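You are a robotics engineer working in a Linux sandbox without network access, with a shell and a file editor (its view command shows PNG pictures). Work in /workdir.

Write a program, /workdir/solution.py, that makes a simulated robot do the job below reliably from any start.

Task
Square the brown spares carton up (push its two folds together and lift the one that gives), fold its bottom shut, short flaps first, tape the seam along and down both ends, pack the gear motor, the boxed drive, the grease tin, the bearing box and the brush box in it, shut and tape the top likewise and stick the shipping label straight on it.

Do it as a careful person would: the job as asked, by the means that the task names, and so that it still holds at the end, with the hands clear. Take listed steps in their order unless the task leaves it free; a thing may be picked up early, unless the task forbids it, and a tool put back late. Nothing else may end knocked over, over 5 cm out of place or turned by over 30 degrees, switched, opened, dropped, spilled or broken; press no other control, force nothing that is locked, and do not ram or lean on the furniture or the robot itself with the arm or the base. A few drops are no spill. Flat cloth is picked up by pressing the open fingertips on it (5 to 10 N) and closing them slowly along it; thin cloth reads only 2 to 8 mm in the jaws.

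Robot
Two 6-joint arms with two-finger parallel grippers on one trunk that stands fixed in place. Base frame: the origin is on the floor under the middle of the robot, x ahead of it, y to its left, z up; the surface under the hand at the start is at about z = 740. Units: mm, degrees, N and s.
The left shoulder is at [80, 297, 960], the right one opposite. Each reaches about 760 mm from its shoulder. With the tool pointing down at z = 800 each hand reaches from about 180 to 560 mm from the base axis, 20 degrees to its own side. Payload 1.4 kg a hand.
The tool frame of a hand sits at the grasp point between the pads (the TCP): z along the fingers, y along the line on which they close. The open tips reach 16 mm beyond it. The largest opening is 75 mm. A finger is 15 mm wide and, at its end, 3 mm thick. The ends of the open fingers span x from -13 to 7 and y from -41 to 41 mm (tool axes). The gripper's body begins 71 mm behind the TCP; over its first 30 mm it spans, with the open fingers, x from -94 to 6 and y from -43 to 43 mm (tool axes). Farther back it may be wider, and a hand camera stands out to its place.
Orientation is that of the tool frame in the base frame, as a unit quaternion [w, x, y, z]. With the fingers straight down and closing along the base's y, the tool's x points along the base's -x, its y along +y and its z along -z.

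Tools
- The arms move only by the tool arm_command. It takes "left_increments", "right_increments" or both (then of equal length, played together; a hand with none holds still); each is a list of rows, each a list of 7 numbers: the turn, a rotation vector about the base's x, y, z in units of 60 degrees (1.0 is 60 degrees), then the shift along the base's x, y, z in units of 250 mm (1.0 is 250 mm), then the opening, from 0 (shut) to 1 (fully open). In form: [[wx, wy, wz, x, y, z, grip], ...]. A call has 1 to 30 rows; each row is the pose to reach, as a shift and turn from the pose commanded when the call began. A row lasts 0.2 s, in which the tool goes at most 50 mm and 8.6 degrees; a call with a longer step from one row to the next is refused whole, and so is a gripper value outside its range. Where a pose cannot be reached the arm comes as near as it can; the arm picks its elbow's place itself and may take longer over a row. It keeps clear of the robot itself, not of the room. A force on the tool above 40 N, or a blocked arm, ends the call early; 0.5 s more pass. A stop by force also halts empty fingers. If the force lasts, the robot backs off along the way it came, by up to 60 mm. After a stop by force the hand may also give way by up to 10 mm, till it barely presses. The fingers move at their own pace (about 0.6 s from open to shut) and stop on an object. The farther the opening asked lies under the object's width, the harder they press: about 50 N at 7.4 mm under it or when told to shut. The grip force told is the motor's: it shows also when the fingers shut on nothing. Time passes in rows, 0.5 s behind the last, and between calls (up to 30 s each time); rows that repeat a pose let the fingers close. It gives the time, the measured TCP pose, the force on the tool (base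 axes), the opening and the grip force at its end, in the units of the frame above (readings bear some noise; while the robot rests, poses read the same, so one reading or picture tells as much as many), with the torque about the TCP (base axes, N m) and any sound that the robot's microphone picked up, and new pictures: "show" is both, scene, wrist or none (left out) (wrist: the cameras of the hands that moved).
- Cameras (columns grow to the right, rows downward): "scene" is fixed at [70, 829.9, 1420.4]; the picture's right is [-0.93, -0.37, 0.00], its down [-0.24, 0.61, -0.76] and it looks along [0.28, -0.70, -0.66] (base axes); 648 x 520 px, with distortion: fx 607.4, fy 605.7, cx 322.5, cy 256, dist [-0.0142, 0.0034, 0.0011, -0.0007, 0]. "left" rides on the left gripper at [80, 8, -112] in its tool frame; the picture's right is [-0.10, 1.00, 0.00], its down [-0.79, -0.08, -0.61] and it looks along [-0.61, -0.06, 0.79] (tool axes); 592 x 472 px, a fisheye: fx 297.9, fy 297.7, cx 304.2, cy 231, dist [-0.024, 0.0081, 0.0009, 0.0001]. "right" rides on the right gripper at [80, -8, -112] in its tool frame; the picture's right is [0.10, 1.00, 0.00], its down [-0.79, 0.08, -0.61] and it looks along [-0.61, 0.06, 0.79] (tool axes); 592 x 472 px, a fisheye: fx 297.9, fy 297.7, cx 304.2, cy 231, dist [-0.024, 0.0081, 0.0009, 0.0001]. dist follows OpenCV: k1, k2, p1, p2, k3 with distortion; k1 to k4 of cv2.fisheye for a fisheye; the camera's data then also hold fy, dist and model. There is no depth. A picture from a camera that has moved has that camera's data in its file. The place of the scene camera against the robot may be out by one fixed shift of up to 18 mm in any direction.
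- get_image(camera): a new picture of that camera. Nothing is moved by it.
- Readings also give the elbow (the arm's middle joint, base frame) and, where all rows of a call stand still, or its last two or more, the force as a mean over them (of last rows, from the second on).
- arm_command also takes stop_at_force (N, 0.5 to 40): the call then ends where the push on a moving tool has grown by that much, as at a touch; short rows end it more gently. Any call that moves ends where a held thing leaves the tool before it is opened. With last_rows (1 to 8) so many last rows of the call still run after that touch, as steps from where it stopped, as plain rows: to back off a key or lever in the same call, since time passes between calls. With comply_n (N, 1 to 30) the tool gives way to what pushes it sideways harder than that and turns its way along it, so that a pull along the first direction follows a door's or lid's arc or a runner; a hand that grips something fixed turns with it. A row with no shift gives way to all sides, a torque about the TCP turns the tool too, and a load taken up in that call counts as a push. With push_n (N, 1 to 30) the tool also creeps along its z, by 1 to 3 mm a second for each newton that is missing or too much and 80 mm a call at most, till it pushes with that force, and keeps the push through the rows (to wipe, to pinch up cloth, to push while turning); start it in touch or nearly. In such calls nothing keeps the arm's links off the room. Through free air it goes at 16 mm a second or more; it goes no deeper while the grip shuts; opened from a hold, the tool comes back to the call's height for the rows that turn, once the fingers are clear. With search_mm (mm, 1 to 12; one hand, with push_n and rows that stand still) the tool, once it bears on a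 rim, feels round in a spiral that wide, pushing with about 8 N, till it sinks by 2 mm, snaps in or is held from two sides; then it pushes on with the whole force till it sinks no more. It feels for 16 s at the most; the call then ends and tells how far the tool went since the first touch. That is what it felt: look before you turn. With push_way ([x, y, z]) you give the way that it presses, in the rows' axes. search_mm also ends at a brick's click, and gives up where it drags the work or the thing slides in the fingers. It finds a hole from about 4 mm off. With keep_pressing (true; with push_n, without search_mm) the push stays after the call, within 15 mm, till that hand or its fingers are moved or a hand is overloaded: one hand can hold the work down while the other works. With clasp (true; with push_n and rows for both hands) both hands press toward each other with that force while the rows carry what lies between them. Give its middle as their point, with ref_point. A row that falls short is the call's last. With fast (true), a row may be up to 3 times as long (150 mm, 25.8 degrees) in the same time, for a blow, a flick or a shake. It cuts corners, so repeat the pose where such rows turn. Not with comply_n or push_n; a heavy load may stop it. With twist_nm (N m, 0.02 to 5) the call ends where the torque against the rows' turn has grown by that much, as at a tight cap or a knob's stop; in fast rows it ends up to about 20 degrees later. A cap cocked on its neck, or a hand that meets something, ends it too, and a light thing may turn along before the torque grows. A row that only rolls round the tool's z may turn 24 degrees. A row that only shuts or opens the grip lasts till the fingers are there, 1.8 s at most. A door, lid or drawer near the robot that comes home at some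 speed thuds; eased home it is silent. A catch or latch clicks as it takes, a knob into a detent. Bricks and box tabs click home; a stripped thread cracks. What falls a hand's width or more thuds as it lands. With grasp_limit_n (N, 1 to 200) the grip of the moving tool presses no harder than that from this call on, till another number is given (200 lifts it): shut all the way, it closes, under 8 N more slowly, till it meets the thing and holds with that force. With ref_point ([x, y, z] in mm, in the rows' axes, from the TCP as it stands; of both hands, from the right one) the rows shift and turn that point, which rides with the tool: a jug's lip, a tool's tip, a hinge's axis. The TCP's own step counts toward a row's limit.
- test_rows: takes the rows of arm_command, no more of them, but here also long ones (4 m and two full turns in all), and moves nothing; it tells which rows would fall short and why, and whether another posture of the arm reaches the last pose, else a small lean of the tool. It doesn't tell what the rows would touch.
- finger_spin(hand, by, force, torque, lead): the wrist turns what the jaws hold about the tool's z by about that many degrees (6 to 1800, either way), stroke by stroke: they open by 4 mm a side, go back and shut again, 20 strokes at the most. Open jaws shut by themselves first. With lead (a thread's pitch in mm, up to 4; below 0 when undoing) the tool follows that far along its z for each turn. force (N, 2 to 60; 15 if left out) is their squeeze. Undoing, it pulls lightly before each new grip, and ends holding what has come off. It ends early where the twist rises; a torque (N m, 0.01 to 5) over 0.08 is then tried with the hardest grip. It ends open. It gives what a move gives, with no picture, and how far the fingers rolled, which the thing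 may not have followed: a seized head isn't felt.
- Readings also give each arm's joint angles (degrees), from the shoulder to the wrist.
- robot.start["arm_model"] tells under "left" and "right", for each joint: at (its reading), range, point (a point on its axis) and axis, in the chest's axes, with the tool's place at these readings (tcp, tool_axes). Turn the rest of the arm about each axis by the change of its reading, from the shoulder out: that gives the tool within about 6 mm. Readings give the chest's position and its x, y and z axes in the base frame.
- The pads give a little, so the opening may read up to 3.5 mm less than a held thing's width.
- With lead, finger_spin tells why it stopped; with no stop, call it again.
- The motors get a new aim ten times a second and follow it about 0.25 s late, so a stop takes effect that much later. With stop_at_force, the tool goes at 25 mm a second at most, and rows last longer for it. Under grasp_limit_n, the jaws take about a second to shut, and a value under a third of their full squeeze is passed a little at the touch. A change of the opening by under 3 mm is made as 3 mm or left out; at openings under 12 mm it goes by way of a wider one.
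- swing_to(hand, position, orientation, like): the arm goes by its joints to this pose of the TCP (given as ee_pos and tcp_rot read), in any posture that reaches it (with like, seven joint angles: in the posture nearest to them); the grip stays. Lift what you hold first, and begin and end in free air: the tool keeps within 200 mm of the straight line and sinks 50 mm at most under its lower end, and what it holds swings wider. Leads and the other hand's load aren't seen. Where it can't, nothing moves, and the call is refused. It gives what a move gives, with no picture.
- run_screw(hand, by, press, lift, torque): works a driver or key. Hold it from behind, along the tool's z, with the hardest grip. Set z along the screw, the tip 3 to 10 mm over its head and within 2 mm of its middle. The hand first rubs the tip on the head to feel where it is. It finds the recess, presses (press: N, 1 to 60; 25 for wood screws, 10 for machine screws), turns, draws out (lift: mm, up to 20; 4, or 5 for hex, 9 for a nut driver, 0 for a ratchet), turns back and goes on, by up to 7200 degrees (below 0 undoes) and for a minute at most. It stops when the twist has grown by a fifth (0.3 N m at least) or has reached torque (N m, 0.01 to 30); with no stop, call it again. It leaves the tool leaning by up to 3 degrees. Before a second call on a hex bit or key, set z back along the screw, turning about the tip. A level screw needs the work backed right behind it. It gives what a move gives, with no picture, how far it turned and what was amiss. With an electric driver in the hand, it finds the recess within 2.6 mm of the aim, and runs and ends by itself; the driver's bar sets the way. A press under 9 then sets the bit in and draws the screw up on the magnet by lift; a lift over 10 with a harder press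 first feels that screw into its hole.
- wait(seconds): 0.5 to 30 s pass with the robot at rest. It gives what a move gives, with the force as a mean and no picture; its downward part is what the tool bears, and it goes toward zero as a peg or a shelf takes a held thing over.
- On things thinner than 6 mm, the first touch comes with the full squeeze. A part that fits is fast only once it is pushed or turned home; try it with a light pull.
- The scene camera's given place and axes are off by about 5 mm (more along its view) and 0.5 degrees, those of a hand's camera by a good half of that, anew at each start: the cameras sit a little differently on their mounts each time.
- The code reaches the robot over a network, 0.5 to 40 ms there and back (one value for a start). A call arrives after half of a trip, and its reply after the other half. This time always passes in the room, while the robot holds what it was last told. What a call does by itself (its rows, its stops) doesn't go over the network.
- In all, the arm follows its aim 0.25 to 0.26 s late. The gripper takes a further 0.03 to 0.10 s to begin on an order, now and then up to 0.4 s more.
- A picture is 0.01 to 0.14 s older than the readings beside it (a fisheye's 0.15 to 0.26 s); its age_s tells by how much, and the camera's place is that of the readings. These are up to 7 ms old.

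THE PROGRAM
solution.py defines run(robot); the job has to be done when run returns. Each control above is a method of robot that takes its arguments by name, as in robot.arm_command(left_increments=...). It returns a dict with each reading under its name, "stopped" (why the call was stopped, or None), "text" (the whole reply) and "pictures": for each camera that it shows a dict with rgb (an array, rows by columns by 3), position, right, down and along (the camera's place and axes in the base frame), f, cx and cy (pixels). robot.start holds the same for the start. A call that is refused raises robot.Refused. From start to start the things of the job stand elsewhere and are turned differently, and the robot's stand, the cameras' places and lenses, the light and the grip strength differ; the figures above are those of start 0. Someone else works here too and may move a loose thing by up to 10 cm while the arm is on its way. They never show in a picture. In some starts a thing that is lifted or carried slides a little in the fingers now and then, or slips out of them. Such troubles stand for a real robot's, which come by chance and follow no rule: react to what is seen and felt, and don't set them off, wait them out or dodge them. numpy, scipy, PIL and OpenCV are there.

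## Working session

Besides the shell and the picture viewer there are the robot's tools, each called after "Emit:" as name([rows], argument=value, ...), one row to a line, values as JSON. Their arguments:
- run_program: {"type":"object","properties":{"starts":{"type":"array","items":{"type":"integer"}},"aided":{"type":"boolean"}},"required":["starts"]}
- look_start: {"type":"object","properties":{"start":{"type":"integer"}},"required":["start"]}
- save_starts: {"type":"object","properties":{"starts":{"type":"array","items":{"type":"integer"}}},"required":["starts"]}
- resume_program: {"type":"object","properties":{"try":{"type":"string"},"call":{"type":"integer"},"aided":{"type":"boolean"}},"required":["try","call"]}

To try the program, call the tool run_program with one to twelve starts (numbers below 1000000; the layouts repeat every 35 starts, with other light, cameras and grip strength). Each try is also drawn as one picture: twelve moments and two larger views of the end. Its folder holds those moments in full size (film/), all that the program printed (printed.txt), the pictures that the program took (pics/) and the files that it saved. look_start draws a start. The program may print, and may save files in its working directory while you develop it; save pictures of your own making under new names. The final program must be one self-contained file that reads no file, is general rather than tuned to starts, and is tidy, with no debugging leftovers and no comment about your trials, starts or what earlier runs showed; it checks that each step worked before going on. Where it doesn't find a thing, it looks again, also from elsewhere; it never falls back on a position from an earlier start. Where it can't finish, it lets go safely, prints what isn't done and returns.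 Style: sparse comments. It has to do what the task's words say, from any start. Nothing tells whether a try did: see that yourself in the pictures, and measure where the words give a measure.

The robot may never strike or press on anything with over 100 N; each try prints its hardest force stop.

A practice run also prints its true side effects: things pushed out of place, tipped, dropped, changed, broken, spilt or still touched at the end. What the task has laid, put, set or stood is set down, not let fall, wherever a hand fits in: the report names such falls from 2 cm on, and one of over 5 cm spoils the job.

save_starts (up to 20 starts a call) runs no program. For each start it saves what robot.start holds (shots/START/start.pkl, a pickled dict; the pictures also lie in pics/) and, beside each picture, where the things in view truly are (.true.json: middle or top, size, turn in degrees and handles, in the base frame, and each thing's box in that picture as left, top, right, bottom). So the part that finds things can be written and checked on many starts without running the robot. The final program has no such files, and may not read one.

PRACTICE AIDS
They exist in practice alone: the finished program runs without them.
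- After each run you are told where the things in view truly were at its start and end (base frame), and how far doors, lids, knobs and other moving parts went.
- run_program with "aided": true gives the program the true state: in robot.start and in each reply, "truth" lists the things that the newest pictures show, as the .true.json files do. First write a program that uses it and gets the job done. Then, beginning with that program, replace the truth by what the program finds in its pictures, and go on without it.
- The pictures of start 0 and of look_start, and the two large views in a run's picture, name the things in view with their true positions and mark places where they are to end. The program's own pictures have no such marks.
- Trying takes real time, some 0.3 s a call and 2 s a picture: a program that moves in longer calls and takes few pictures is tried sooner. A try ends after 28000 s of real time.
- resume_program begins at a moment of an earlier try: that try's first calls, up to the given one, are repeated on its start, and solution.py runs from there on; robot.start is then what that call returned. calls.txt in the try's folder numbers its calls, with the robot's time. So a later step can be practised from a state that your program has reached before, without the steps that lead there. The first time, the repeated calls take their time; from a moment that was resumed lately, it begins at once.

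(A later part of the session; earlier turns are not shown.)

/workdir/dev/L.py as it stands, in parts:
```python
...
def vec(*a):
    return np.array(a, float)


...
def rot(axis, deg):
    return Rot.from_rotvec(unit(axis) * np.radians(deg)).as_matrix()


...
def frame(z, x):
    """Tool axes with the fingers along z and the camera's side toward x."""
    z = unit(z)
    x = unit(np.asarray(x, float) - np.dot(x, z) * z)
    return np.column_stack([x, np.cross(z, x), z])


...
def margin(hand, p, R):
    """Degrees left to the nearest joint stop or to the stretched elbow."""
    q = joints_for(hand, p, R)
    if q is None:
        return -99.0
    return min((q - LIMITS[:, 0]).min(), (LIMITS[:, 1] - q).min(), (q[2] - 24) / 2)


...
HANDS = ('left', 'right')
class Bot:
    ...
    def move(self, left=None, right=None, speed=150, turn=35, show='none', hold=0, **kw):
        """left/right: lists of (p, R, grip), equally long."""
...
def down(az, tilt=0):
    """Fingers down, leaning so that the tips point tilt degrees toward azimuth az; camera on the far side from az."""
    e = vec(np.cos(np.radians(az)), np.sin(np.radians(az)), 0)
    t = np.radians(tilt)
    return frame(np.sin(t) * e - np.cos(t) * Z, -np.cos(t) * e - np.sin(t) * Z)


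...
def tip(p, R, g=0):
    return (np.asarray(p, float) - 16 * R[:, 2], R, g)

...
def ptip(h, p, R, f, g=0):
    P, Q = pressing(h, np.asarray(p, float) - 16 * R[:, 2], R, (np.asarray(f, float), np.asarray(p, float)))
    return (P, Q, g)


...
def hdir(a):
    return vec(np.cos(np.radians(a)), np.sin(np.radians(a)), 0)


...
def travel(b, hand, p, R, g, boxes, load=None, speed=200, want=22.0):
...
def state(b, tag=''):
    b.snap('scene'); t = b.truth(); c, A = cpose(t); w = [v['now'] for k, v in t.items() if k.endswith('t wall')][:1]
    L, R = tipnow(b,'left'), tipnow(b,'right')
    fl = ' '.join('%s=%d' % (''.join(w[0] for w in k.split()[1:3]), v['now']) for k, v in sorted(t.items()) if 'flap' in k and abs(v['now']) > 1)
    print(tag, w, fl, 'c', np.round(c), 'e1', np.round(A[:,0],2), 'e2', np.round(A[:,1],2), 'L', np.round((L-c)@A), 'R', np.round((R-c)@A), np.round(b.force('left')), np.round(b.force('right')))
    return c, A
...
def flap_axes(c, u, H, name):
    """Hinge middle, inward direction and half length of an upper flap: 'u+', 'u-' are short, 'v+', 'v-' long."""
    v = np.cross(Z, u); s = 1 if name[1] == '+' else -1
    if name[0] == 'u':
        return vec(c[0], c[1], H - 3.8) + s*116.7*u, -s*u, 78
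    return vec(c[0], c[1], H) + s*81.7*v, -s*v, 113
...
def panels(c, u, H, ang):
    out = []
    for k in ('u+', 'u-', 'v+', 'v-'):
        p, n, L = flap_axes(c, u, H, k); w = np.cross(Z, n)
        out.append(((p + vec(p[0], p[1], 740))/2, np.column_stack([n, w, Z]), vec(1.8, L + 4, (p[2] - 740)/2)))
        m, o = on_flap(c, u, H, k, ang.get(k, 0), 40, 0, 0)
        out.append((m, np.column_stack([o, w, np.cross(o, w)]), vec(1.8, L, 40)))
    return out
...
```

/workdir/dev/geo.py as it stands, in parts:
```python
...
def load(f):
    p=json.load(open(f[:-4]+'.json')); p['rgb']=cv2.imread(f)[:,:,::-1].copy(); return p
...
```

```bash
cd /workdir/dev; cat kin.py shape.py lib0.py plan.py
```

```text
import numpy as np
from scipy.spatial.transform import Rotation as Rot

X, Y, Z = np.eye(3)
SIDE = {'left': 1, 'right': -1}
LIMITS = np.array([[-148, 173], [-88, 118], [2, 175], [-88, 88], [2, 178], [-118, 118]], float)


def vec(*a):
    return np.array(a, float)


def unit(v):
    v = np.asarray(v, float)
    return v / max(np.linalg.norm(v), 1e-9)


def rot(axis, deg):
    return Rot.from_rotvec(unit(axis) * np.radians(deg)).as_matrix()


def rotvec(R):
    return Rot.from_matrix(R).as_rotvec()


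def frame(z, x):
    """Tool axes with the fingers along z and the camera's side toward x."""
    z = unit(z)
    x = unit(np.asarray(x, float) - np.dot(x, z) * z)
    return np.column_stack([x, np.cross(z, x), z])


def joints_for(hand, p, R):
    """Joint angles (elbow up) for a tool pose, or None where it is out of reach."""
    s = SIDE[hand]
    w = p - 166.3 * R[:, 2] - 44 * R[:, 0] - vec(60, 300 * s, 960)
    az = np.arctan2(w[1], w[0])
    e, n = vec(np.cos(az), np.sin(az), 0), vec(-np.sin(az), np.cos(az), 0)
    z = R[:, 2]
    out = np.arcsin(np.clip(z @ n, -1, 1))
    pitch = np.arctan2(z @ e, z[2])
    if pitch < -np.pi / 4:
        pitch += 2 * np.pi
    r, h = w @ e - 20 - 74 * np.sin(pitch), w[2] - 74 * np.cos(pitch)
    c = (r * r + h * h - 264 ** 2 - 252.25 ** 2) / (2 * 264 * 252.25)
    if abs(c) > 1:
        return None
    bend = np.arccos(c)
    q2 = np.arctan2(r, h) - np.arctan2(252.25 * np.sin(bend), 264 + 252.25 * np.cos(bend))
    q3 = bend + np.radians(13.76)
    x0 = np.cos(pitch) * e - np.sin(pitch) * Z
    roll = np.arctan2(R[:, 0] @ np.cross(z, x0), R[:, 0] @ x0)
    return np.degrees([-s * az, q2, q3, pitch - q2 - q3, np.pi / 2 + s * out, -s * roll])


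def margin(hand, p, R):
    """Degrees left to the nearest joint stop or to the stretched elbow."""
    q = joints_for(hand, p, R)
    if q is None:
        return -99.0
    return min((q - LIMITS[:, 0]).min(), (LIMITS[:, 1] - q).min(), (q[2] - 24) / 2)


def chain(hand, q):
    """Tool pose, and the six joints' points and axes, at the joint angles q."""
    s = SIDE[hand]
    a = np.radians(q)
    e, n = vec(np.cos(a[0]), -s * np.sin(a[0]), 0), vec(s * np.sin(a[0]), np.cos(a[0]), 0)
    way = lambda t: np.sin(t) * e + np.cos(t) * Z
    pitch = a[1] + a[2] + a[3]
    shoulder = vec(60, 300 * s, 960) + 20 * e
    elbow = shoulder + 264 * way(a[1])
    wrist = elbow + 252.25 * way(a[1] + a[2] - np.radians(13.76))
    w = wrist + 74 * way(pitch)
    x0 = way(pitch + np.pi / 2)
    z = rot(x0, -s * (q[4] - 90)) @ way(pitch)
    R = frame(z, rot(z, -s * q[5]) @ x0)
    points = np.array([shoulder - 20 * e, shoulder, elbow, wrist, w, w])
    return w + R @ vec(44, 0, 166.3), R, points, np.array([-s * Z, n, n, n, -s * x0, -s * z])

STIFFNESS = np.array([80, 80, 80, 10, 10, 10.0])


def pressing(hand, p, R, *loads):
    """The pose to command so that the soft arm rests at (p, R) while it exerts the loads (force, point)."""
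    q = joints_for(hand, p, R)
    if q is None:
        return p, R
    _, _, points, axes = chain(hand, q)
    torque = sum(np.einsum('ij,ij->i', axes, np.cross(at - points, f)) for f, at in loads) / 1000
    return chain(hand, q + np.degrees(torque / STIFFNESS))[:2]


def block(lo, hi, step=14):
    axes = [np.linspace(a, b, max(2, int(np.ceil((b - a) / step)) + 1)) for a, b in zip(lo, hi)]
    P = np.stack(np.meshgrid(*axes), -1).reshape(-1, 3)
    return P[((P == np.array(lo)) | (P == np.array(hi))).any(1)]


def drum(a, b, r, step=16):
    a, b = vec(*a), vec(*b)
    F = frame(b - a, X if abs(unit(b - a)[0]) < .9 else Y)
    t = np.linspace(0, 2 * np.pi, 12, endpoint=False)
    ring = r * (np.outer(np.cos(t), F[:, 0]) + np.outer(np.sin(t), F[:, 1]))
    return np.vstack([ring + a + f * (b - a) for f in np.linspace(0, 1, int(np.linalg.norm(b - a) / step) + 2)])


BODY = np.vstack([block((-94, -43, -86), (6, 43, -65)), drum((-44, 0, -85), (-44, 0, -195), 29),
                  block((-92, -15, -105), (-72, 15, -85)), block((74, -24, -142), (108, 24, -106)),
                  block((-20, -10, -135), (76, 10, -110))])


def finger_points(opening):
    out = []
    for z in np.linspace(16, -60, 12):
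        back, thick = np.interp(z, [-48, -30, 16], [-90, -50, -7]), np.interp(z, [-55, 16], [25, 3])
        out += [(x, s * (opening / 2 + t), z) for x in np.linspace(back, 7, 4) for t in (0, thick) for s in (-1, 1)]
    return np.array(out)


def arm_points(hand, p, R, opening, fingers=True):
    """Points on the skin of the gripper, the wrist and the forearm."""
    P = [(np.vstack([finger_points(opening), BODY]) if fingers else BODY) @ R.T + p]
    q = joints_for(hand, p, R)
    if q is not None:
        _, _, at, axes = chain(hand, q)
        up = axes[4] * -SIDE[hand]
        P += [drum(at[4] + 30 * up, at[4] - 85 * up, 30), drum(at[3] - 35 * axes[3], at[3] + 35 * axes[3], 32), drum(at[2], at[3], 34, 30)]
    return np.vstack(P)


def box_gap(P, centre, axes, half):
    d = np.abs((P - centre) @ axes) - half
    return np.linalg.norm(np.maximum(d, 0), axis=1) + np.minimum(d.max(1), 0)

import pickle, time, json
import cv2

HANDS = ('left', 'right')


class Bot:
    def __init__(self, robot):
        self.r = robot
        self.last = robot.start
        self.cmd = {h: self.pose(h) for h in HANDS}
        self.grip = {h: min(1.0, self.last[h + '_opening'] / 75) for h in HANDS}
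        self.st = dict(robot.start)
        self.n = 0
        self.log = []

    def pose(self, h):
        d = getattr(self, 'st', self.last)
        q = d[h + '_tcp_rot']
        return np.array(d[h + '_ee_pos'], float), Rot.from_quat([*q[1:], q[0]]).as_matrix()

    def force(self, h):
        return np.array(self.st[h + '_contact_force'])

    def take(self, rep):
        self.last = rep
        self.st.update(rep)
        self.n += 1
        for ln in rep.get('text', '').split('\n'):
            if (ln.split(':')[0] not in rep or ' hand ' in ln.split(':')[0] or 'sound' in ln) and 'joints allow' not in ln and ln.strip() and ln != 'taken':
                print('   >>', self.n, ln[:300])
        return rep

    def move(self, left=None, right=None, speed=150, turn=35, show='none', hold=0, **kw):
        """left/right: lists of (p, R, grip), equally long."""
        paths = {h: w for h, w in (('left', left), ('right', right)) if w}
        cur = {h: (*self.cmd[h], self.grip[h]) for h in paths}
        rows = {h: [] for h in paths}
        for i in range(max(len(w) for w in paths.values())):
            nxt = {}
            for h, w in paths.items():
                t = w[min(i, len(w) - 1)]
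                nxt[h] = tuple(c if v is None else v for c, v in zip(cur[h], tuple(t) + (None,) * (3 - len(t))))
            n = max(max(np.linalg.norm(nxt[h][0] - cur[h][0]) / (speed * .2), np.degrees(np.linalg.norm(rotvec(nxt[h][1] @ cur[h][1].T))) / (turn * .2)) for h in paths)
            n = max(1, int(np.ceil(n - 1e-6)))
            for h in paths:
                w = rotvec(nxt[h][1] @ cur[h][1].T)
                for k in range(1, n + 1):
                    f = k / n
                    rows[h].append((cur[h][0] + f * (nxt[h][0] - cur[h][0]), Rot.from_rotvec(f * w).as_matrix() @ cur[h][1], nxt[h][2]))
            cur = nxt
        for h in rows:
            rows[h] += [rows[h][-1]] * hold
        N = len(next(iter(rows.values())))
        for h in rows:
            m = [margin(h, p, R) for p, R, g in rows[h]]
            if min(m) < 1:
                k = int(np.argmin(m))
                print('!! REACH', h, k, N, np.round(rows[h][k][0]), joints_for(h, *rows[h][k][:2]))
        i = 0
        while i < N:
            j = min(N, i + (24 if N - i > 24 else 30))
            args = {}
            for h in rows:
                p0, R0 = self.cmd[h]
                args[h + '_increments'] = [[*(rotvec(R @ R0.T) / np.radians(60)), *((p - p0) / 250), float(g)] for p, R, g in rows[h][i:j]]
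                args[h + '_increments'] = [[float(v) for v in r] for r in args[h + '_increments']]
            if j == N and show != 'none':
                args['show'] = show
            rep = self.take(self.r.arm_command(**args, **kw))
            for h in rows:
                self.cmd[h] = rows[h][j - 1][:2]
                self.grip[h] = rows[h][j - 1][2]
            if rep['stopped']:
                print('STOPPED', rep['stopped'])
                for h in rows:
                    self.cmd[h] = self.pose(h)
                return rep
            i = j
        return rep

    def tell(self, tag='', hands=HANDS):
        for h in hands:
            p, R = self.pose(h)
            print('[%d] %s t=%.1f %s p=%s dp=%s dr=%s F=%s T=%s open=%.1f ff=%.0f q=%s' % (self.n, tag, self.st['time_s'], h[0], np.round(p, 1), np.round(p - self.cmd[h][0], 1),
                  np.round(np.degrees(rotvec(R @ self.cmd[h][1].T)), 1), self.force(h), self.st[h + '_ft_torque'], self.st[h + '_opening'], self.st[h + '_finger_force'],
                  [round(v) for k, v in enumerate(self.st[h + '_joint angles']) if k != 2]))

    def snap(self, cam, tag=''):
        rep = self.take(self.r.get_image(camera=cam))
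        self.log.append((self.n, tag, cam, dict(self.st)))
        return rep['pictures'][cam]

    def truth(self):
        t = self.st.get('truth')
        if isinstance(t, dict):
            t = t.get('things', t)
        return {x['name'].replace('brown spares ', ''): x for x in t}

    def save(self):
        pickle.dump(self.log, open('log.pkl', 'wb'))


def down(az, tilt=0):
    """Fingers down, leaning so that the tips point tilt degrees toward azimuth az; camera on the far side from az."""
    e = vec(np.cos(np.radians(az)), np.sin(np.radians(az)), 0)
    t = np.radians(tilt)
    return frame(np.sin(t) * e - np.cos(t) * Z, -np.cos(t) * e - np.sin(t) * Z)


def cam_at(hand, c, target, up):
    """Tool pose which puts the hand camera at c, looking at target."""
    s = SIDE[hand]
    A = np.array([[-0.10 * s, 1, 0], [-0.79, -0.08 * s, -0.61], [-0.61, -0.06 * s, 0.79]]).T
    A = Rot.from_matrix(A).as_matrix()
    z = unit(np.asarray(target, float) - c)
    d = unit(np.asarray(up, float) - np.dot(up, z) * z)
    R = np.column_stack([np.cross(d, z), d, z]) @ A.T
    return c - R @ vec(80, 8 * s, -112), R


def look(b, hand, c, target, up, g=1):
    p, R = cam_at(hand, np.asarray(c, float), target, up)
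    print('look', hand, np.round(p), joints_for(hand, p, R) if joints_for(hand, p, R) is None else np.round(joints_for(hand, p, R)))
    return (p, R, g)


def carton(b, tag='', cam='scene'):
    if cam:
        b.snap(cam, tag)
    t = b.truth()
    c = t.get('carton')
    s = '' if c is None else 'c=%s yaw=%s tilt=%s' % (c['centre'], c['yaw'], c['tilt'])
    print('   CARTON', tag, s, ' '.join('%s=%d' % (''.join(w[0] for w in k.split()[1:]), v['now']) for k, v in sorted(t.items()) if 'now' in v))
    return t


def tip(p, R, g=0):
    return (np.asarray(p, float) - 16 * R[:, 2], R, g)

def tipnow(b, h):
    p, R = b.pose(h)
    return p + 16 * R[:, 2]


def touch(b, h, R, xy, z0, z1, f=4, g=0):
    b.move(**{h: [tip(vec(*xy, z0), R, g)]}, speed=60)
    b.move(**{h: [tip(vec(*xy, z1), R, g)]}, speed=10, stop_at_force=f)
    b.tell('touch', [h])
    return tipnow(b, h)[2]



def ptip(h, p, R, f, g=0):
    P, Q = pressing(h, np.asarray(p, float) - 16 * R[:, 2], R, (np.asarray(f, float), np.asarray(p, float)))
    return (P, Q, g)


def true_boxes(things):
    out = {}
    for t in things:
        if 'size' in t and len(t['size']) == 3 and 'carton' not in t['name']:
            out[t['name']] = (vec(*t['centre']), rot(Z, t['yaw']), np.maximum(vec(*t['size']) / 2, 1))
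    return out


def gaps(hand, p, R, g, boxes):
    P = arm_points(hand, p, R, 75 * g)
    o = {k: round(float(box_gap(P, *v).min())) for k, v in boxes.items()}
    o['table'] = round(float(arm_points(hand, p, R, 75 * g, False)[:, 2].min() - 740))
    return {k: v for k, v in o.items() if v < 40}


def side(az, tilt, roll):
    R = down(az, tilt)
    return rot(R[:, 2], roll) @ R


ROLLER = vec(141, -50, 0)
def gunR(lead, lam):
    t = np.radians(lam)
    x = -np.cos(t) * Z - np.sin(t) * lead; y = np.sin(t) * Z - np.cos(t) * lead
    return np.column_stack([x, y, np.cross(x, y)])
def hdir(a):
    return vec(np.cos(np.radians(a)), np.sin(np.radians(a)), 0)


def link_box(a, b, r):
    return (a + b) / 2, frame(b - a, X if abs(unit(b - a)[0]) < .9 else Y), vec(r, r, np.linalg.norm(b - a) / 2 + r / 2)


def arm_boxes(hand, p, R, opening):
    out = [(p + R @ vec(*c), R, vec(*h)) for c, h in (((-10, 0, -6), (17, opening / 2 + 12, 22)), ((-44, 0, -56), (51, max(43, opening / 2 + 25), 30)),
                                                     ((-44, 0, -140), (30, 30, 56)), ((46, 0, -124), (62, 24, 18)))]
    q = joints_for(hand, p, R)
    if q is not None:
        _, _, at, axes = chain(hand, q)
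        up = axes[4] * -SIDE[hand]
        out += [link_box(at[4] + 15 * up, at[4] - 74 * up, 34), link_box(at[2], at[3], 36), link_box(at[1], at[2], 38)]
    return out


def least_gap(P, boxes):
    if not boxes:
        return 999.0
    C, A, H = (np.array(v) for v in zip(*boxes))
    d = np.abs((P[None] - C[:, None]) @ A) - H[:, None]
    return float((np.linalg.norm(np.maximum(d, 0), axis=2) + np.minimum(d.max(2), 0)).min())


def route(hand, q0, q1, gap_at, want=22.0):
    """Joint waypoints from q0 to q1 that keep clear of everything, or None."""
    rng = np.random.default_rng(0)
    g0, g1 = gap_at(q0), gap_at(q1)
    weight = vec(7, 7, 6, 4, 3, 2)
    far = lambda a, b: np.linalg.norm((a - b) * weight, axis=-1)

    def free(a, b):
        n, s = far(a, b), 0.0
        while True:
            q = a + (b - a) * min(1, s / max(n, 1e-6))
            need = min(want, g0 - 2 + .1 * far(q, q0), g1 - 2 + .1 * far(q, q1))
            g = gap_at(q)
            if g < need:
                return False
            if s >= n:
                return True
            s += max(8, (g - need) * .7)

    if free(q0, q1):
        return [q0, q1]
    lo = np.maximum(np.minimum(q0, q1) - vec(30, 45, 40, 45, 35, 30), LIMITS[:, 0] + vec(5, 5, 28, 5, 10, 5))
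    hi = np.minimum(np.maximum(q0, q1) + vec(30, 15, 30, 45, 35, 30), LIMITS[:, 1] - vec(5, 5, 8, 5, 10, 5))
    trees = [[(q0, None)], [(q1, None)]]
    for k in range(1500):
        a, b = trees[k % 2], trees[1 - k % 2]
        aim = rng.uniform(lo, hi)
        i = int(np.argmin(far(np.array([n[0] for n in a]), aim)))
        q = a[i][0] + (aim - a[i][0]) * min(1, rng.uniform(40, 220) / far(aim, a[i][0]))
        if not free(a[i][0], q):
            continue
        a.append((q, i))
        j = int(np.argmin(far(np.array([n[0] for n in b]), q)))
        if free(q, b[j][0]):
            halves = []
            for tree, n in ((a, len(a) - 1), (b, j)):
                halves.append([])
                while n is not None:
                    halves[-1].append(tree[n][0])
                    n = tree[n][1]
            way = halves[k % 2][::-1] + halves[1 - k % 2]
            way = [p + (r - p) * f for p, r in zip(way, way[1:]) for f in (0, .33, .67)] + [q1]
            for _ in range(40):
                i, j = sorted(rng.integers(0, len(way), 2))
                if j > i + 1 and free(way[i], way[j]):
                    way = way[:i + 1] + way[j:]
            return way
    return None


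POSTS = [(vec(60, 300 * s, 850), np.eye(3), vec(50, 50, 115)) for s in (1, -1)] + [(vec(-60, 0, 1100), np.eye(3), vec(60, 50, 400))]


def travel(b, hand, p, R, g, boxes, load=None, speed=200, want=22.0):
    other = 'right' if hand == 'left' else 'left'
    boxes = list(boxes) + POSTS + arm_boxes(other, *b.pose(other), b.st[other + '_opening']) + [(vec(400, 0, 640), np.eye(3), vec(900, 1200, 100))]
    op = 75 * max(g, b.grip[hand])
    def gap_at(q):
        P, Q = chain(hand, q)[:2]
        pts = arm_points(hand, P, Q, op)
        return least_gap(pts if load is None else np.vstack([pts, load @ Q.T + P]), boxes)
    q0, q1 = joints_for(hand, *b.cmd[hand]), joints_for(hand, p, R)
    t0 = time.time(); way = route(hand, q0, q1, gap_at, want)
    if way is None or min(gap_at(q0), gap_at(q1)) < 5 or time.time() - t0 > 3:
        print('!! route', hand, way and len(way), round(gap_at(q0)), round(gap_at(q1)), round(time.time() - t0, 1))
    pts = []
    for a, c in zip(way, way[1:]):
        (p0, R0), (p1, R1) = chain(hand, a)[:2], chain(hand, c)[:2]
        n = int(max(np.abs(a - c).max() / 7.5, np.linalg.norm(p1 - p0) / (speed * .18), np.degrees(np.linalg.norm(rotvec(R1 @ R0.T))) / 7.5)) + 1
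        pts += [(*chain(hand, a + (c - a) * k / n)[:2], g) for k in range(1, n + 1)]
    return b.move(**{hand: pts}, speed=speed * 1.2, turn=42)
```

```bash
cd /workdir/dev; cat sq.py cart.py gunlib.py; cat dry.py mont.py
```

```text
def slerp(A, B, f):
    return Rot.from_rotvec(f * rotvec(B @ A.T)).as_matrix() @ A
def both(b, w, **kw):
    return b.move(left=[a for a, _ in w], right=[a for _, a in w], **kw)
def open_up(b, off=-22):
    RL = side(-50, 30, -90); RR = rot(X, 14) @ down(0, 20)
    b.move(left=[tip(vec(350,215,870), RL)], right=[tip(vec(350,-212,870), RR)])
    c = b.truth()['carton']
    for hR in (6, 4, 2):
        c = b.truth().get('carton', c)
        ey, ex = -hdir(c['yaw']), hdir(c['yaw'] + 90)
        A = vec(*c['centre']) + 115*ey + off*ex; C = A - 390*ey; A[2] = C[2] = 740
        b.move(left=[tip(A + 7*ey + 12*Z, RL)], right=[tip(C - 12*ey + 12*Z, RR)])
        b.move(left=[ptip('left', A + 7*ey - 2*Z, RL, (0,0,-6))], right=[ptip('right', C - 12*ey + Z, RR, (0,0,-3))], speed=30)
        A, zr = tipnow(b,'left'), tipnow(b,'right')[2]
        C[2] = zr + hR
        b.move(right=[ptip('right', C - 10*ey, RR, (0,0,0)), ptip('right', C, RR, (0,0,0)), ptip('right', C + 3*ey, RR, 4*ey)], speed=40)
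        C = tipnow(b,'right')
        def at(th, f, dl=7, sh=0, dn=0, R=RR, A=A, C=C, ey=ey):
            t, t0 = np.radians([th, 2])
            c = C + 160 * (ey * (np.cos(t0) - np.cos(t)) + Z * (np.sin(t) - np.sin(t0)))
            u = unit(A - c)
            return ptip('left', A - sh*ey + (10*Z if dl == 0 else 0), RL, -f*u*[1,1,0] - dl*Z), ptip('right', c - sh*ey, R, f*u - dn*Z)
        both(b, [at(*s) for s in [(2,4),(3,8),(4.5,12),(4.5,17),(4.5,23),(9,22),(14,20),(22,14),(35,8)]], speed=50)
        d = np.linalg.norm(tipnow(b,'left') - tipnow(b,'right')) - np.linalg.norm(A - C)
        print('h', C[2] - zr, 'd', d)
        if d < -12:
            return at, RL, RR, A
        both(b, [at(14, 8), at(2, 4), at(2, 0, 3), (tip(A + 12*Z + 5*ey, RL), tip(C - 8*ey + 5*Z, RR))], speed=60)
        b.snap('scene')
PARTS = {'left wall': ((-116.7,0,0), None), 'right wall': ((116.7,0,0), None), 'back wall': ((0,0,81.7), None), 'carton': ((0,0,-81.7), None)}
for e, s in (('bottom', -1), ('top', 1)):
    PARTS.update({'left %s flap' % e: ((-116.7,46.7*s,0), (0,0,-s)), 'right %s flap' % e: ((116.7,46.7*s,0), (0,0,s)),
                  'front %s flap' % e: ((0,50.5*s,-81.7), (s,0,0)), 'back %s flap' % e: ((0,50.5*s,81.7), (-s,0,0))})
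def cpose(t):
    """True centre and axes (left to right, bottom to top, front to back) of the squared carton."""
    M, W = [], []
    for k, v in t.items():
        k = k.replace('carton ', '')
        if k in PARTS:
            p, a = PARTS[k]
            if a is None:
                M.append(p); W.append(v['centre'])
            else:
                for s in (-50, 50):
                    M.append(vec(*p) + s * vec(*a)); W.append(vec(*v['pivot']) + s * vec(*v['axis']))
    M, W = np.array(M, float), np.array(W, float)
    R = Rot.align_vectors(W - W.mean(0), M - M.mean(0))[0].as_matrix()
    return W.mean(0) - R @ M.mean(0), R
def claspR(h, e1, d, a=35, roll=-55):
    s = SIDE[h]; z = np.sin(np.radians(a))*d + np.cos(np.radians(a))*e1*s
    return rot(z, roll*s) @ frame(z, np.cross(d, e1))
def roll_over(b, c, e1, h0, h1, dest, e2=None, F=7, g=0):
    """c: the middle; e1: level axis toward the right; h0, h1: height of the middle before and after"""
    e2 = e1 if e2 is None else e2
    def at(f, z, push, out=0, back=0):
        e = unit(e1 + (e2 - e1) * f); d = rot(-e, 30 + 90*f) @ np.cross(Z, e)
        m = c + (dest - c) * f; m[2] = z
        return tuple(ptip(h, m - SIDE[h]*(118.5 + out)*e, claspR(h, e, d), SIDE[h]*push*e, g) for h in HANDS)
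    z0 = c[2]
    both(b, [at(0, z0 + 90, 0, 40), at(0, z0, 0, 20)])
    both(b, [at(0, z0, 0, 3), at(0, z0, F)], speed=40, hold=1); b.tell('clasp'); carton(b)
    both(b, [at(0, z0 + 20, F), at(.3, 895, F), at(.6, 905, F), at(1, 740 + h1 + 20, F)], speed=80, turn=25); carton(b)
    print(np.round(cpose(b.truth())[1], 2))
    both(b, [at(1, 740 + h1 - 1, F)], speed=40); b.tell('down')
    both(b, [at(1, 740 + h1 - 1, 0, 3), at(1, 740 + h1, 0, 50)], speed=60); carton(b)
    return cpose(b.truth())
def state(b, tag=''):
    b.snap('scene'); t = b.truth(); c, A = cpose(t); w = [v['now'] for k, v in t.items() if k.endswith('t wall')][:1]
    L, R = tipnow(b,'left'), tipnow(b,'right')
    fl = ' '.join('%s=%d' % (''.join(w[0] for w in k.split()[1:3]), v['now']) for k, v in sorted(t.items()) if 'flap' in k and abs(v['now']) > 1)
    print(tag, w, fl, 'c', np.round(c), 'e1', np.round(A[:,0],2), 'e2', np.round(A[:,1],2), 'L', np.round((L-c)@A), 'R', np.round((R-c)@A), np.round(b.force('left')), np.round(b.force('right')))
    return c, A
def tipped(pivot, yaw, phi, lift=0):
    """Middle and axes of the tube tipped by phi about its far edge."""
    e1 = hdir(yaw); A = rot(-e1, phi) @ np.column_stack([e1, np.cross(Z, e1), Z])
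    return pivot + lift*Z - A @ vec(0, 131, -83.5), A
def flap_pinch(c, A, skew, roll, bend=0, depth=18, off=0):
    z = A @ rot(-X, bend) @ vec(-np.sin(np.radians(skew)), np.cos(np.radians(skew)), 0)
    y = A @ rot(-X, bend) @ Z * roll
    return c + A @ vec(off, -131, 81.7) + depth * (A @ rot(-X, bend) @ Y), np.column_stack([np.cross(y, z), y, z])
def stand_up(b, c, A, dest, yaw1, W=1.5):
    yaw0 = np.degrees(np.arctan2(A[1,0], A[0,0]))
    p0 = c + 131*hdir(yaw0 + 90); p1 = dest - 83.5*hdir(yaw1 + 90); p0[2] = p1[2] = 740
    def at(phi, f, lift, bend, g, depth=18, dz=0):
        p, R = flap_pinch(*tipped(p0 + (p1-p0)*f, yaw0 + (yaw1-yaw0)*f, phi, lift), 30, -1, bend, depth)
        return p + dz*Z, R, g
    p, R, _ = at(0, 0, 0, 32, 1)
    b.move(right=[(p - 50*R[:,2] + 60*Z, R, .8), (p - 50*R[:,2], R, .8)]); b.move(right=[(p, R, .8)], speed=60); state(b, 'fork')
    b.move(right=[at(0,0,0,32,.5), at(15,0,0,17,.35), at(31,0,0,0,.2)], speed=80); state(b, '31')
    b.move(right=[at(31,0,0,0,0)], hold=3); state(b, 'pinch'); print(b.st['right_opening'])
    b.move(right=[at(31,0,25,0,0), at(50,.5,25,0,0)], speed=80); state(b, '50')
    b.move(right=[at(70,1,25,0,0)], speed=80); state(b, '70')
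    b.move(right=[at(70,1,0,0,0), at(80,1,0,0,0), at(90,1,0,0,0)], speed=50); state(b, '90')
    b.move(right=[at(90,1,0,0,.5)], hold=2); p, R = b.cmd['right']
    b.move(right=[(p - 50*R[:,2], R)]); return state(b, 'free')
def flap_axes(c, u, H, name):
    """Hinge middle, inward direction and half length of an upper flap: 'u+', 'u-' are short, 'v+', 'v-' long."""
    v = np.cross(Z, u); s = 1 if name[1] == '+' else -1
    if name[0] == 'u':
        return vec(c[0], c[1], H - 3.8) + s*116.7*u, -s*u, 78
    return vec(c[0], c[1], H) + s*81.7*v, -s*v, 113
def on_flap(c, u, H, name, ang, d, along=0, off=2):
    p, n, _ = flap_axes(c, u, H, name); a = np.radians(ang)
    t = np.sin(a)*n + np.cos(a)*Z; out = -np.cos(a)*n + np.sin(a)*Z
    return p + d*t + off*out + along*(np.cross(Z, u) if name[0] == 'u' else u), out
def panels(c, u, H, ang):
    out = []
    for k in ('u+', 'u-', 'v+', 'v-'):
        p, n, L = flap_axes(c, u, H, k); w = np.cross(Z, n)
        out.append(((p + vec(p[0], p[1], 740))/2, np.column_stack([n, w, Z]), vec(1.8, L + 4, (p[2] - 740)/2)))
        m, o = on_flap(c, u, H, k, ang.get(k, 0), 40, 0, 0)
        out.append((m, np.column_stack([o, w, np.cross(o, w)]), vec(1.8, L, 40)))
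    return out
def settle(b, want, n=1, gain=.8, cap=15):
    """want: hand -> tip place. Shifts the commands by what is still missing."""
    for _ in range(n):
        w = {}
        for h, t in want.items():
            e = t - tipnow(b, h); e *= min(gain, cap / max(np.linalg.norm(e), 1e-6))
            w[h] = [(b.cmd[h][0] + e, b.cmd[h][1])]
        b.move(**w, speed=60)
beta = 38
gp, gR = vec(-55, -17, -10), down(0, beta)
def gun(c, G, f=(0,0,0), w=3.8):
    p, R = c + G @ (gp - ROLLER), G @ gR
    return (*pressing('right', p, R, (vec(*f), c), (w * Z, c + G @ (vec(20,-10,0) - ROLLER))), 0)
def roller(b):
    p, R = b.pose('right'); G = R @ gR.T
    return np.round(p - G @ (gp - ROLLER), 1)
def slerp(A, B, f):
    return Rot.from_rotvec(f * rotvec(B @ A.T)).as_matrix() @ A
G0 = rot(Z, 10); c0 = vec(409,-296,769) + G0 @ ROLLER
def takegun(b):
    p, R, _ = gun(c0, G0, w=0)
    b.move(right=[(p + 110*Z, R, .8)]); b.move(right=[(p, R, .8)], speed=80, hold=1)
    b.move(right=[(p, R, 0)], hold=4)
    b.move(right=[gun(c0 + 5*Z, G0), gun(c0 + 150*Z, G0)], speed=80)
# dry run of solution.py with an ideal robot: dry.py RUN (starts from the last logged state of that run)
import sys,pickle,json,glob,numpy as np,importlib.util
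from scipy.spatial.transform import Rotation as Rot
if len(sys.argv)>1:
    st=dict(pickle.load(open(glob.glob('/workdir/runs/%s*/log.pkl'%sys.argv[1])[0],'rb'))[int(sys.argv[2]) if len(sys.argv)>2 else -1][3])
else:
    st=pickle.load(open('/workdir/shots/5/start.pkl','rb')); st['truth']=json.load(open('/workdir/shots/5/pics/000_scene.true.json'))['things']
class R:
    Refused=RuntimeError
    def __init__(s):
        s.start=dict(st); s.s=dict(s.start); s.s['text']=''; s.s['stopped']=None; s.s['pictures']=dict(scene=0,left=0,right=0)
    def arm_command(s,**k):
        for h in('left','right'):
            r=k.get(h+'_increments')
            if r:
                A=np.vstack([np.zeros(7),r]); assert len(r)<=30
                assert np.linalg.norm(np.diff(A[:,3:6],axis=0),axis=1).max()*250<=50
                r=r[-1]; q=s.s[h+'_tcp_rot']; Q=(Rot.from_rotvec(np.radians(60)*np.array(r[:3]))*Rot.from_quat([*q[1:],q[0]])).as_quat()
                s.s[h+'_tcp_rot']=[Q[3],*Q[:3]]; s.s[h+'_ee_pos']=list(np.array(s.s[h+'_ee_pos'])+250*np.array(r[3:6])); s.s[h+'_opening']=75*r[6]; n=len(A)
        s.s['time_s']+=n*.2+.3
        return dict(s.s)
    def get_image(s,camera): return dict(s.s)
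    def wait(s,seconds): return dict(s.s)
sp=importlib.util.spec_from_file_location('sol','/workdir/solution.py'); m=importlib.util.module_from_spec(sp); sp.loader.exec_module(m)
import os; os.chdir('/tmp'); m.run(R())
#!/usr/bin/env python3
import sys,cv2,glob,numpy as np,os
# usage: mont.py run cols scale [ids...]
run=sys.argv[1]
if run=='last': run=sorted(glob.glob('/workdir/runs/*'),key=lambda s:(int(os.path.basename(s).split('_')[0]),s))[-1]
elif not os.path.isdir(run): run=sorted(glob.glob('/workdir/runs/%s*'%run))[-1]
cols=int(sys.argv[2]); sc=float(sys.argv[3])
fs=sorted(glob.glob(run+'/pics/*.png'))
if len(sys.argv)>4:
    o=[]
    for a in sys.argv[4:]:
        if ':' in a: 
            i,j=a.split(':'); o+=fs[int(i) if i else None:int(j) if j else None]
        else: o+=[f for f in fs if os.path.basename(f).startswith(a) or os.path.basename(f)[:-4].endswith('_'+a)]
    fs=o
ims=[]
for f in fs:
    im=cv2.imread(f)
    if 'scene' not in os.path.basename(f): im=im[::-1,::-1]
    im=cv2.resize(im,(int(600*sc),int(480*sc)),interpolation=cv2.INTER_CUBIC if sc>1 else cv2.INTER_AREA)
    cv2.putText(im,os.path.basename(f)[:-4],(4,16),0,.55,(0,255,255),1)
    ims.append(im)
while len(ims)%cols: ims.append(ims[0]*0)
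cv2.imwrite('/tmp/m.png',np.vstack([np.hstack(ims[i:i+cols]) for i in range(0,len(ims),cols)]))
print(run,len(fs))
```

View /workdir/start0/pics/000_scene.png

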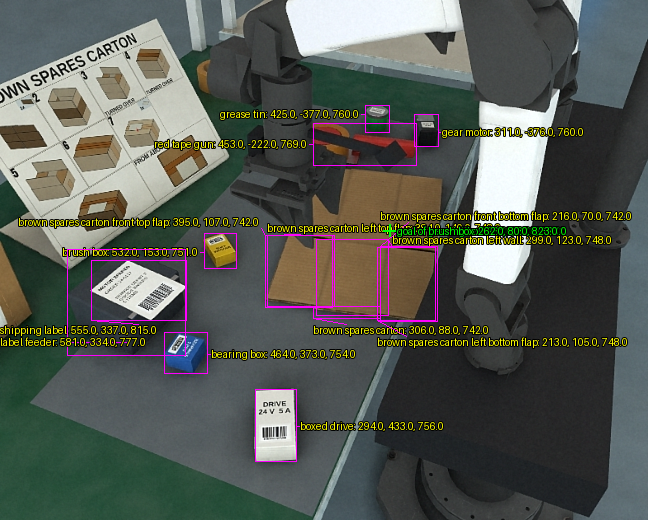

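```bash
cd /workdir; cat dev/e13.py; cat dev/e6.py; cat dev/opt.py dev/s5.py; ls runs/033_start5 runs/033_start5/pics; cat shots/5/pics/000_scene.true.json | python3 -c "
import json,sys
d=json.load(sys.stdin)
for k,v in d.items():
    if k!='things': print(k,v)
for t in d['things']: print(t)
"
```

```text
def run(robot):
    b = Bot(robot)
    c, A = state(b); u = -unit(A[:,0]*[1,1,0]); H = 921.5
    def short(a, d=55, off=2, f=2):
        out = []
        k = np.clip((a - 30) / 60, 0, 1)
        for h, n, R in (('left', 'u+', slerp(side(0,30,60), side(-60,15,60), k)), ('right', 'u-', slerp(side(30,45,0), side(30,15,0), k))):
            p, o = on_flap(c, u, H, n, a, d, 0, off)
            out.append(ptip(h, p, R, -f*o))
        return tuple(out)
    up = lambda w, dz: tuple((p + dz*Z, R, g) for p, R, g in w)
    w = short(0, 55, 30, 0)
    B = panels(c, u, H, {})
    travel(b, 'right', *w[1], B); travel(b, 'left', *w[0], B)
    both(b, [short(0, 55, 5, 0)], speed=80); state(b, 'ready')
    both(b, [short(a) for a in (10, 20, 30, 45)], speed=60); state(b, '45'); b.tell()
    both(b, [short(a, 50) for a in (60, 75, 90)], speed=60); state(b, '90'); b.tell()
    both(b, [short(a, 45) for a in (105, 120, 135)], speed=60, hold=3); state(b, '135')
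    b.tell(); b.save()
def run(robot):
    b = Bot(robot)
    at, RL, RR, A = open_up(b)
    R2 = rot(X, -22) @ down(0, 25)
    both(b, [at(*s) for s in [(45,5),(60,4),(75,3),(90,3)]], speed=60); carton(b, '90')
    both(b, [at(th,0) for th in (75,60,45,30,20)], speed=60); carton(b, 'rel')
    both(b, [at(th,4) for th in (30,45,60,75,90)], speed=60); carton(b, '90')
    b.take(robot.wait(seconds=25))
    both(b, [at(th,0) for th in (75,60,45,30,20)], speed=60); carton(b, 'rel after 25 s')
    both(b, [at(*s) for s in [(30,4),(45,4),(60,4),(75,3),(90,3),(90,3,0),(90,3,0,100,0,slerp(RR,R2,.8)),(100,2,0,100,3,R2)]], speed=60); carton(b)
    b.move(left=[tip(A + vec(-20,-50,50), RL), tip(vec(320,300,900), RL)]); carton(b)
    for th in range(110, 171, 20):
        b.move(right=[at(th, 1, 0, 100, 3, R2)[1]], speed=50, hold=1); carton(b)
    b.move(right=[at(th, 0, 0, 100, 0, R2)[1] for th in range(170, 80, -10)], speed=60); carton(b)
    p, R = b.cmd['right']
    b.move(right=[(p + vec(0,-80,40), R)]); carton(b)
    b.take(robot.wait(seconds=5)); carton(b)
    b.save()
from L import *
from scipy.optimize import differential_evolution as de
def clear(h,p,R,op,boxes,skip=-14):
    P=arm_points(h,p,R,op); loc=(P-p)@R; keep=loc[:,2]<skip; P=P[keep]; w=np.clip((16-loc[keep,2])/60,.3,1)
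    C, A, H = (np.array(v) for v in zip(*boxes))
    d = np.abs((P[None] - C[:, None]) @ A) - H[:, None]
    return float(((np.linalg.norm(np.maximum(d, 0), axis=2) + np.minimum(d.max(2), 0))/w).min())
def best(f,bounds,it=25,seed=0,pop=8):
    r=de(lambda x:-min(f(x))-.02*sum(np.minimum(f.last,40)),bounds,maxiter=it,popsize=pop,seed=seed,polish=False,tol=0)
    return np.round(r.x).astype(int).tolist(),np.round(f(r.x)).astype(int).tolist()
def keep(f):
    def g(x):
        g.last=f(x); return g.last
    return g
ORI=[(-180,180),(0,75),(-180,180)]
from opt import *
c,u,H=vec(376,6,0),hdir(29),921.5
def one(h,steps):
    @keep
    def f(x):
        R=side(*x); m=min(margin(h,t-16*R[:,2],R) for t,B in steps)
        if m<-5: return [m-50,0]
        return [m,min(clear(h,t-16*R[:,2],R,0,B) for t,B in steps)]
    return best(f,ORI,20)
def fold(k,angs,base): return [(on_flap(c,u,H,k,a,58)[0],panels(c,u,H,{**base,k:a})) for a in angs]
def back(k,d,base): return [(on_flap(c,u,H,k,0,d)[0],panels(c,u,H,base))]
S={'u+':90,'u-':90}
print('L back u+',one('left',back('u+',15,{})))
print('R fold u-',one('right',fold('u-',(0,30,55),{})),one('right',fold('u-',(55,90,135),{})))
print('R back u-',one('right',back('u-',-12,{'u-':90})))
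print('L fold u+',one('left',fold('u+',(0,30,55),{'u-':90})),one('left',fold('u+',(55,90,135),{'u-':90})))
print('L back v+',one('left',back('v+',15,S)), 'fold',one('left',fold('v+',(0,45,90),S)))
print('R fold v-',one('right',fold('v-',(0,45,90),S)),'back',one('right',back('v-',-12,{**S,'v-':45})))
runs/033_start5:
calls.txt
film
film.png
pics
printed.txt
solution.py

runs/033_start5/pics:
068_scene.json
068_scene.png
069_scene.json
069_scene.png
074_scene.json
074_scene.png
076_scene.json
076_scene.png
078_scene.json
078_scene.png
080_scene.json
080_scene.png
082_scene.json
082_scene.png
084_scene.json
084_scene.png
086_scene.json
086_scene.png
088_scene.json
088_scene.png
090_scene.json
090_scene.png
092_scene.json
092_scene.png
time_s 0.0
{'name': 'brown spares carton', 'centre': [385.0, 80.0, 742.0], 'size': [230.0, 101.0, 4.0], 'yaw': -90.0, 'tilt': 0, 'foot_top_z': [740.0, 743.0]}
{'name': 'gear motor', 'centre': [311.0, -405.0, 760.0], 'size': [40.0, 92.0, 40.0], 'yaw': -94.0, 'tilt': 0, 'foot_top_z': [740.0, 780.0], 'box': [478, 389, 515, 430]}
{'name': 'brown spares carton inside', 'top': [340.0, 80.0, 823.0], 'size': [218.0, 148.0], 'yaw': -90.0}
{'name': 'boxed drive', 'centre': [587.0, 87.0, 756.0], 'size': [50.0, 85.0, 32.0], 'yaw': -173.0, 'tilt': 0, 'foot_top_z': [740.0, 772.0], 'box': [354, 187, 394, 221]}
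{'name': 'grease tin', 'centre': [374.0, -472.0, 760.0], 'size': [50.0, 50.0, 40.0], 'yaw': 178.0, 'tilt': 0, 'foot_top_z': [740.0, 780.0], 'box': [520, 392, 543, 416]}
{'name': 'bearing box', 'centre': [252.0, 440.0, 754.0], 'size': [42.0, 42.0, 28.0], 'yaw': -60.0, 'tilt': 0, 'foot_top_z': [740.0, 768.0], 'box': [170, 231, 191, 250]}
{'name': 'brush box', 'centre': [502.0, 400.0, 751.0], 'size': [36.0, 56.0, 22.0], 'yaw': -91.0, 'tilt': 0, 'foot_top_z': [740.0, 762.0]}
{'name': 'shipping label', 'centre': [505.0, 295.0, 815.0], 'size': [76.0, 114.0, 0.0], 'yaw': -90.0, 'tilt': 0, 'foot_top_z': [814.0, 816.0], 'box': [272, 153, 309, 207]}
{'name': 'label feeder', 'centre': [531.0, 295.0, 777.0], 'size': [120.0, 118.0, 75.0], 'yaw': -90.0, 'tilt': 0, 'foot_top_z': [740.0, 815.0], 'box': [266, 142, 323, 209]}
{'name': 'brown spares carton left wall', 'centre': [385.0, 115.0, 748.0], 'moves': 'turns', 'axis': [-1.0, 0.0, 0.0], 'pivot': [385.0, 35.0, 749.0], 'now': 2.0, 'shut_open': [90.0, 0.0], 'box': [283, 233, 358, 299]}
{'name': 'red tape gun', 'centre': [409.0, -296.0, 769.0], 'size': [307.0, 125.0, 58.0], 'yaw': 10.0, 'tilt': 0, 'foot_top_z': [740.0, 798.0], 'handles': [[320.0, -329.0, 769.0]], 'box': [450, 295, 525, 417]}
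{'name': 'brown spares carton left bottom flap', 'centre': [298.0, 115.0, 748.0], 'handles': [[265.0, 89.0, 749.0]], 'moves': 'turns', 'axis': [0.0, -1.0, 0.03], 'pivot': [338.0, 115.0, 748.0], 'now': 0.0, 'shut_open': [90.0, 0.0], 'box': [265, 265, 337, 327]}
{'name': 'brown spares carton left top flap', 'centre': [472.0, 115.0, 748.0], 'handles': [[505.0, 115.0, 748.0]], 'moves': 'turns', 'axis': [0.0, 1.0, -0.03], 'pivot': [432.0, 115.0, 748.0], 'now': 0.0, 'shut_open': [90.0, 0.0], 'box': [305, 207, 375, 266]}
{'name': 'brown spares carton front bottom flap', 'centre': [294.0, 80.0, 742.0], 'handles': [[261.0, 117.0, 742.0]], 'moves': 'turns', 'axis': [0.0, 1.0, 0.0], 'pivot': [334.0, 80.0, 742.0], 'now': 0.0, 'shut_open': [90.0, 0.0], 'box': [265, 293, 342, 344]}
{'name': 'brown spares carton front top flap', 'centre': [476.0, 80.0, 742.0], 'handles': [[509.0, 80.0, 742.0]], 'moves': 'turns', 'axis': [0.0, -1.0, 0.0], 'pivot': [436.0, 80.0, 742.0], 'now': 0.0, 'shut_open': [90.0, 0.0], 'box': [322, 207, 377, 266]}
{'name': 'brown spares carton right bottom flap', 'centre': [298.0, -115.0, 745.0], 'handles': [[265.0, -89.0, 744.0]], 'moves': 'turns', 'axis': [0.0, 1.0, -0.03], 'pivot': [338.0, -115.0, 745.0], 'now': -0.0, 'shut_open': [90.0, 0.0]}
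```

```bash
cd /workdir/dev; cat > fold.py <<'E'
def cam_path(c, u, H, name, lean, end, along=0, g=.35, twist=0):
    """Slanted finger edges cam the flap inward, then the tips press it down."""
    p, n, _ = flap_axes(c, u, H, name)
    p = p + along*(np.cross(Z, u) if name[0] == 'u' else u)
    way = lambda a: np.sin(np.radians(a))*n + np.cos(np.radians(a))*Z
    R = rot(Z, twist) @ frame(-way(lean), -n); w = way(43 + lean); out = []
    put = lambda T, f, R=R: (T + 7*R[:,0], R, f, g)
    for a, s, f in [(0,22,0), (8,23,5), (18,25,7), (30,27,7), (43 + lean,30,6)]:
        out.append(put(p + 80*way(a) + 2*way(a - 90) - s*w, f*-way(-20)))
    for a in (65, 90, 110, 125, 135):
        if a <= end: out.append(put(p + 40/np.sin(np.radians(a))*way(a) + 2*way(a - 90) + (7*n if a > 90 else 0), -9*Z))
    return out
def fold1(b, h, c, u, H, name, lean, end, along=0, watch=True):
    P = cam_path(c, u, H, name, lean, end, along); n = flap_axes(c, u, H, name)[1]
    T, R, _, g = P[0]
    pre = tip(T - 18*n + 4*Z, R, g)
    travel(b, h, *pre, panels(c, u, H, {}))
    W = [ptip(h, T, R, f, g) for T, R, f, g in P]
    if watch:
        b.move(**{h: W[:3]}, speed=50); state(b, name + ' 18')
        b.move(**{h: W[3:5]}, speed=50); state(b, name + ' 50')
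        b.move(**{h: W[5:]}, speed=60, hold=2); state(b, name + ' end')
    else:
        b.move(**{h: W}, speed=60, hold=2)
    T = P[-1][0].copy(); T[2] = H + 25
    b.move(**{h: [tip(T, R, g), tip(T - 50*n + 35*Z, R, g)]}, speed=100)
E
cat > s6.py <<'E'
from L import *
exec(open('fold.py').read())
for c,az in ((vec(376,6,0),29),(vec(376,6,0),45),(vec(450,6,0),45),(vec(376,6,0),90),(vec(450,6,0),90)):
  u=hdir(az); print(c,az)
  for k in ('u+','u-','v+','v-'):
    print('  ',k,{h:[round(min(margin(h,T-16*R[:,2],R) for T,R,f,g in cam_path(c,u,921.5,k,l,135))) for l in (-10,0,10)] for h in HANDS})
E
python3 s6.py
```

```text
[376.   6.   0.] 29
   u+ {'left': [-99, -99, -7], 'right': [-99, -99, -99]}
   u- {'left': [-1, -2, -3], 'right': [17, 6, -8]}
   v+ {'left': [15, 2, -15], 'right': [-99, -99, -7]}
   v- {'left': [-99, -99, -45], 'right': [-5, -6, -9]}
[376.   6.   0.] 45
   u+ {'left': [-99, -11, -4], 'right': [-99, -99, -99]}
   u- {'left': [-16, -8, -3], 'right': [18, 6, -8]}
   v+ {'left': [16, 2, -17], 'right': [-19, -12, -7]}
   v- {'left': [-99, -99, -60], 'right': [-99, -13, -7]}
[450.   6.   0.] 45
   u+ {'left': [-99, -99, -99], 'right': [-99, -99, -99]}
   u- {'left': [-99, -99, -99], 'right': [14, -3, -99]}
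   v+ {'left': [9, -99, -99], 'right': [-99, -99, -99]}
   v- {'left': [-99, -99, -99], 'right': [-99, -99, -99]}
[376.   6.   0.] 90
   u+ {'left': [10, 4, -4], 'right': [-99, -99, -99]}
   u- {'left': [-99, -99, -99], 'right': [10, 3, -6]}
   v+ {'left': [10, 0, -12], 'right': [9, -1, -14]}
   v- {'left': [-99, -99, -22], 'right': [-99, -99, -21]}
[450.   6.   0.] 90
   u+ {'left': [0, -10, -99], 'right': [-99, -99, -99]}
   u- {'left': [-99, -99, -99], 'right': [-1, -14, -99]}
   v+ {'left': [3, -99, -99], 'right': [0, -99, -99]}
   v- {'left': [-99, -99, -99], 'right': [-99, -99, -99]}
```

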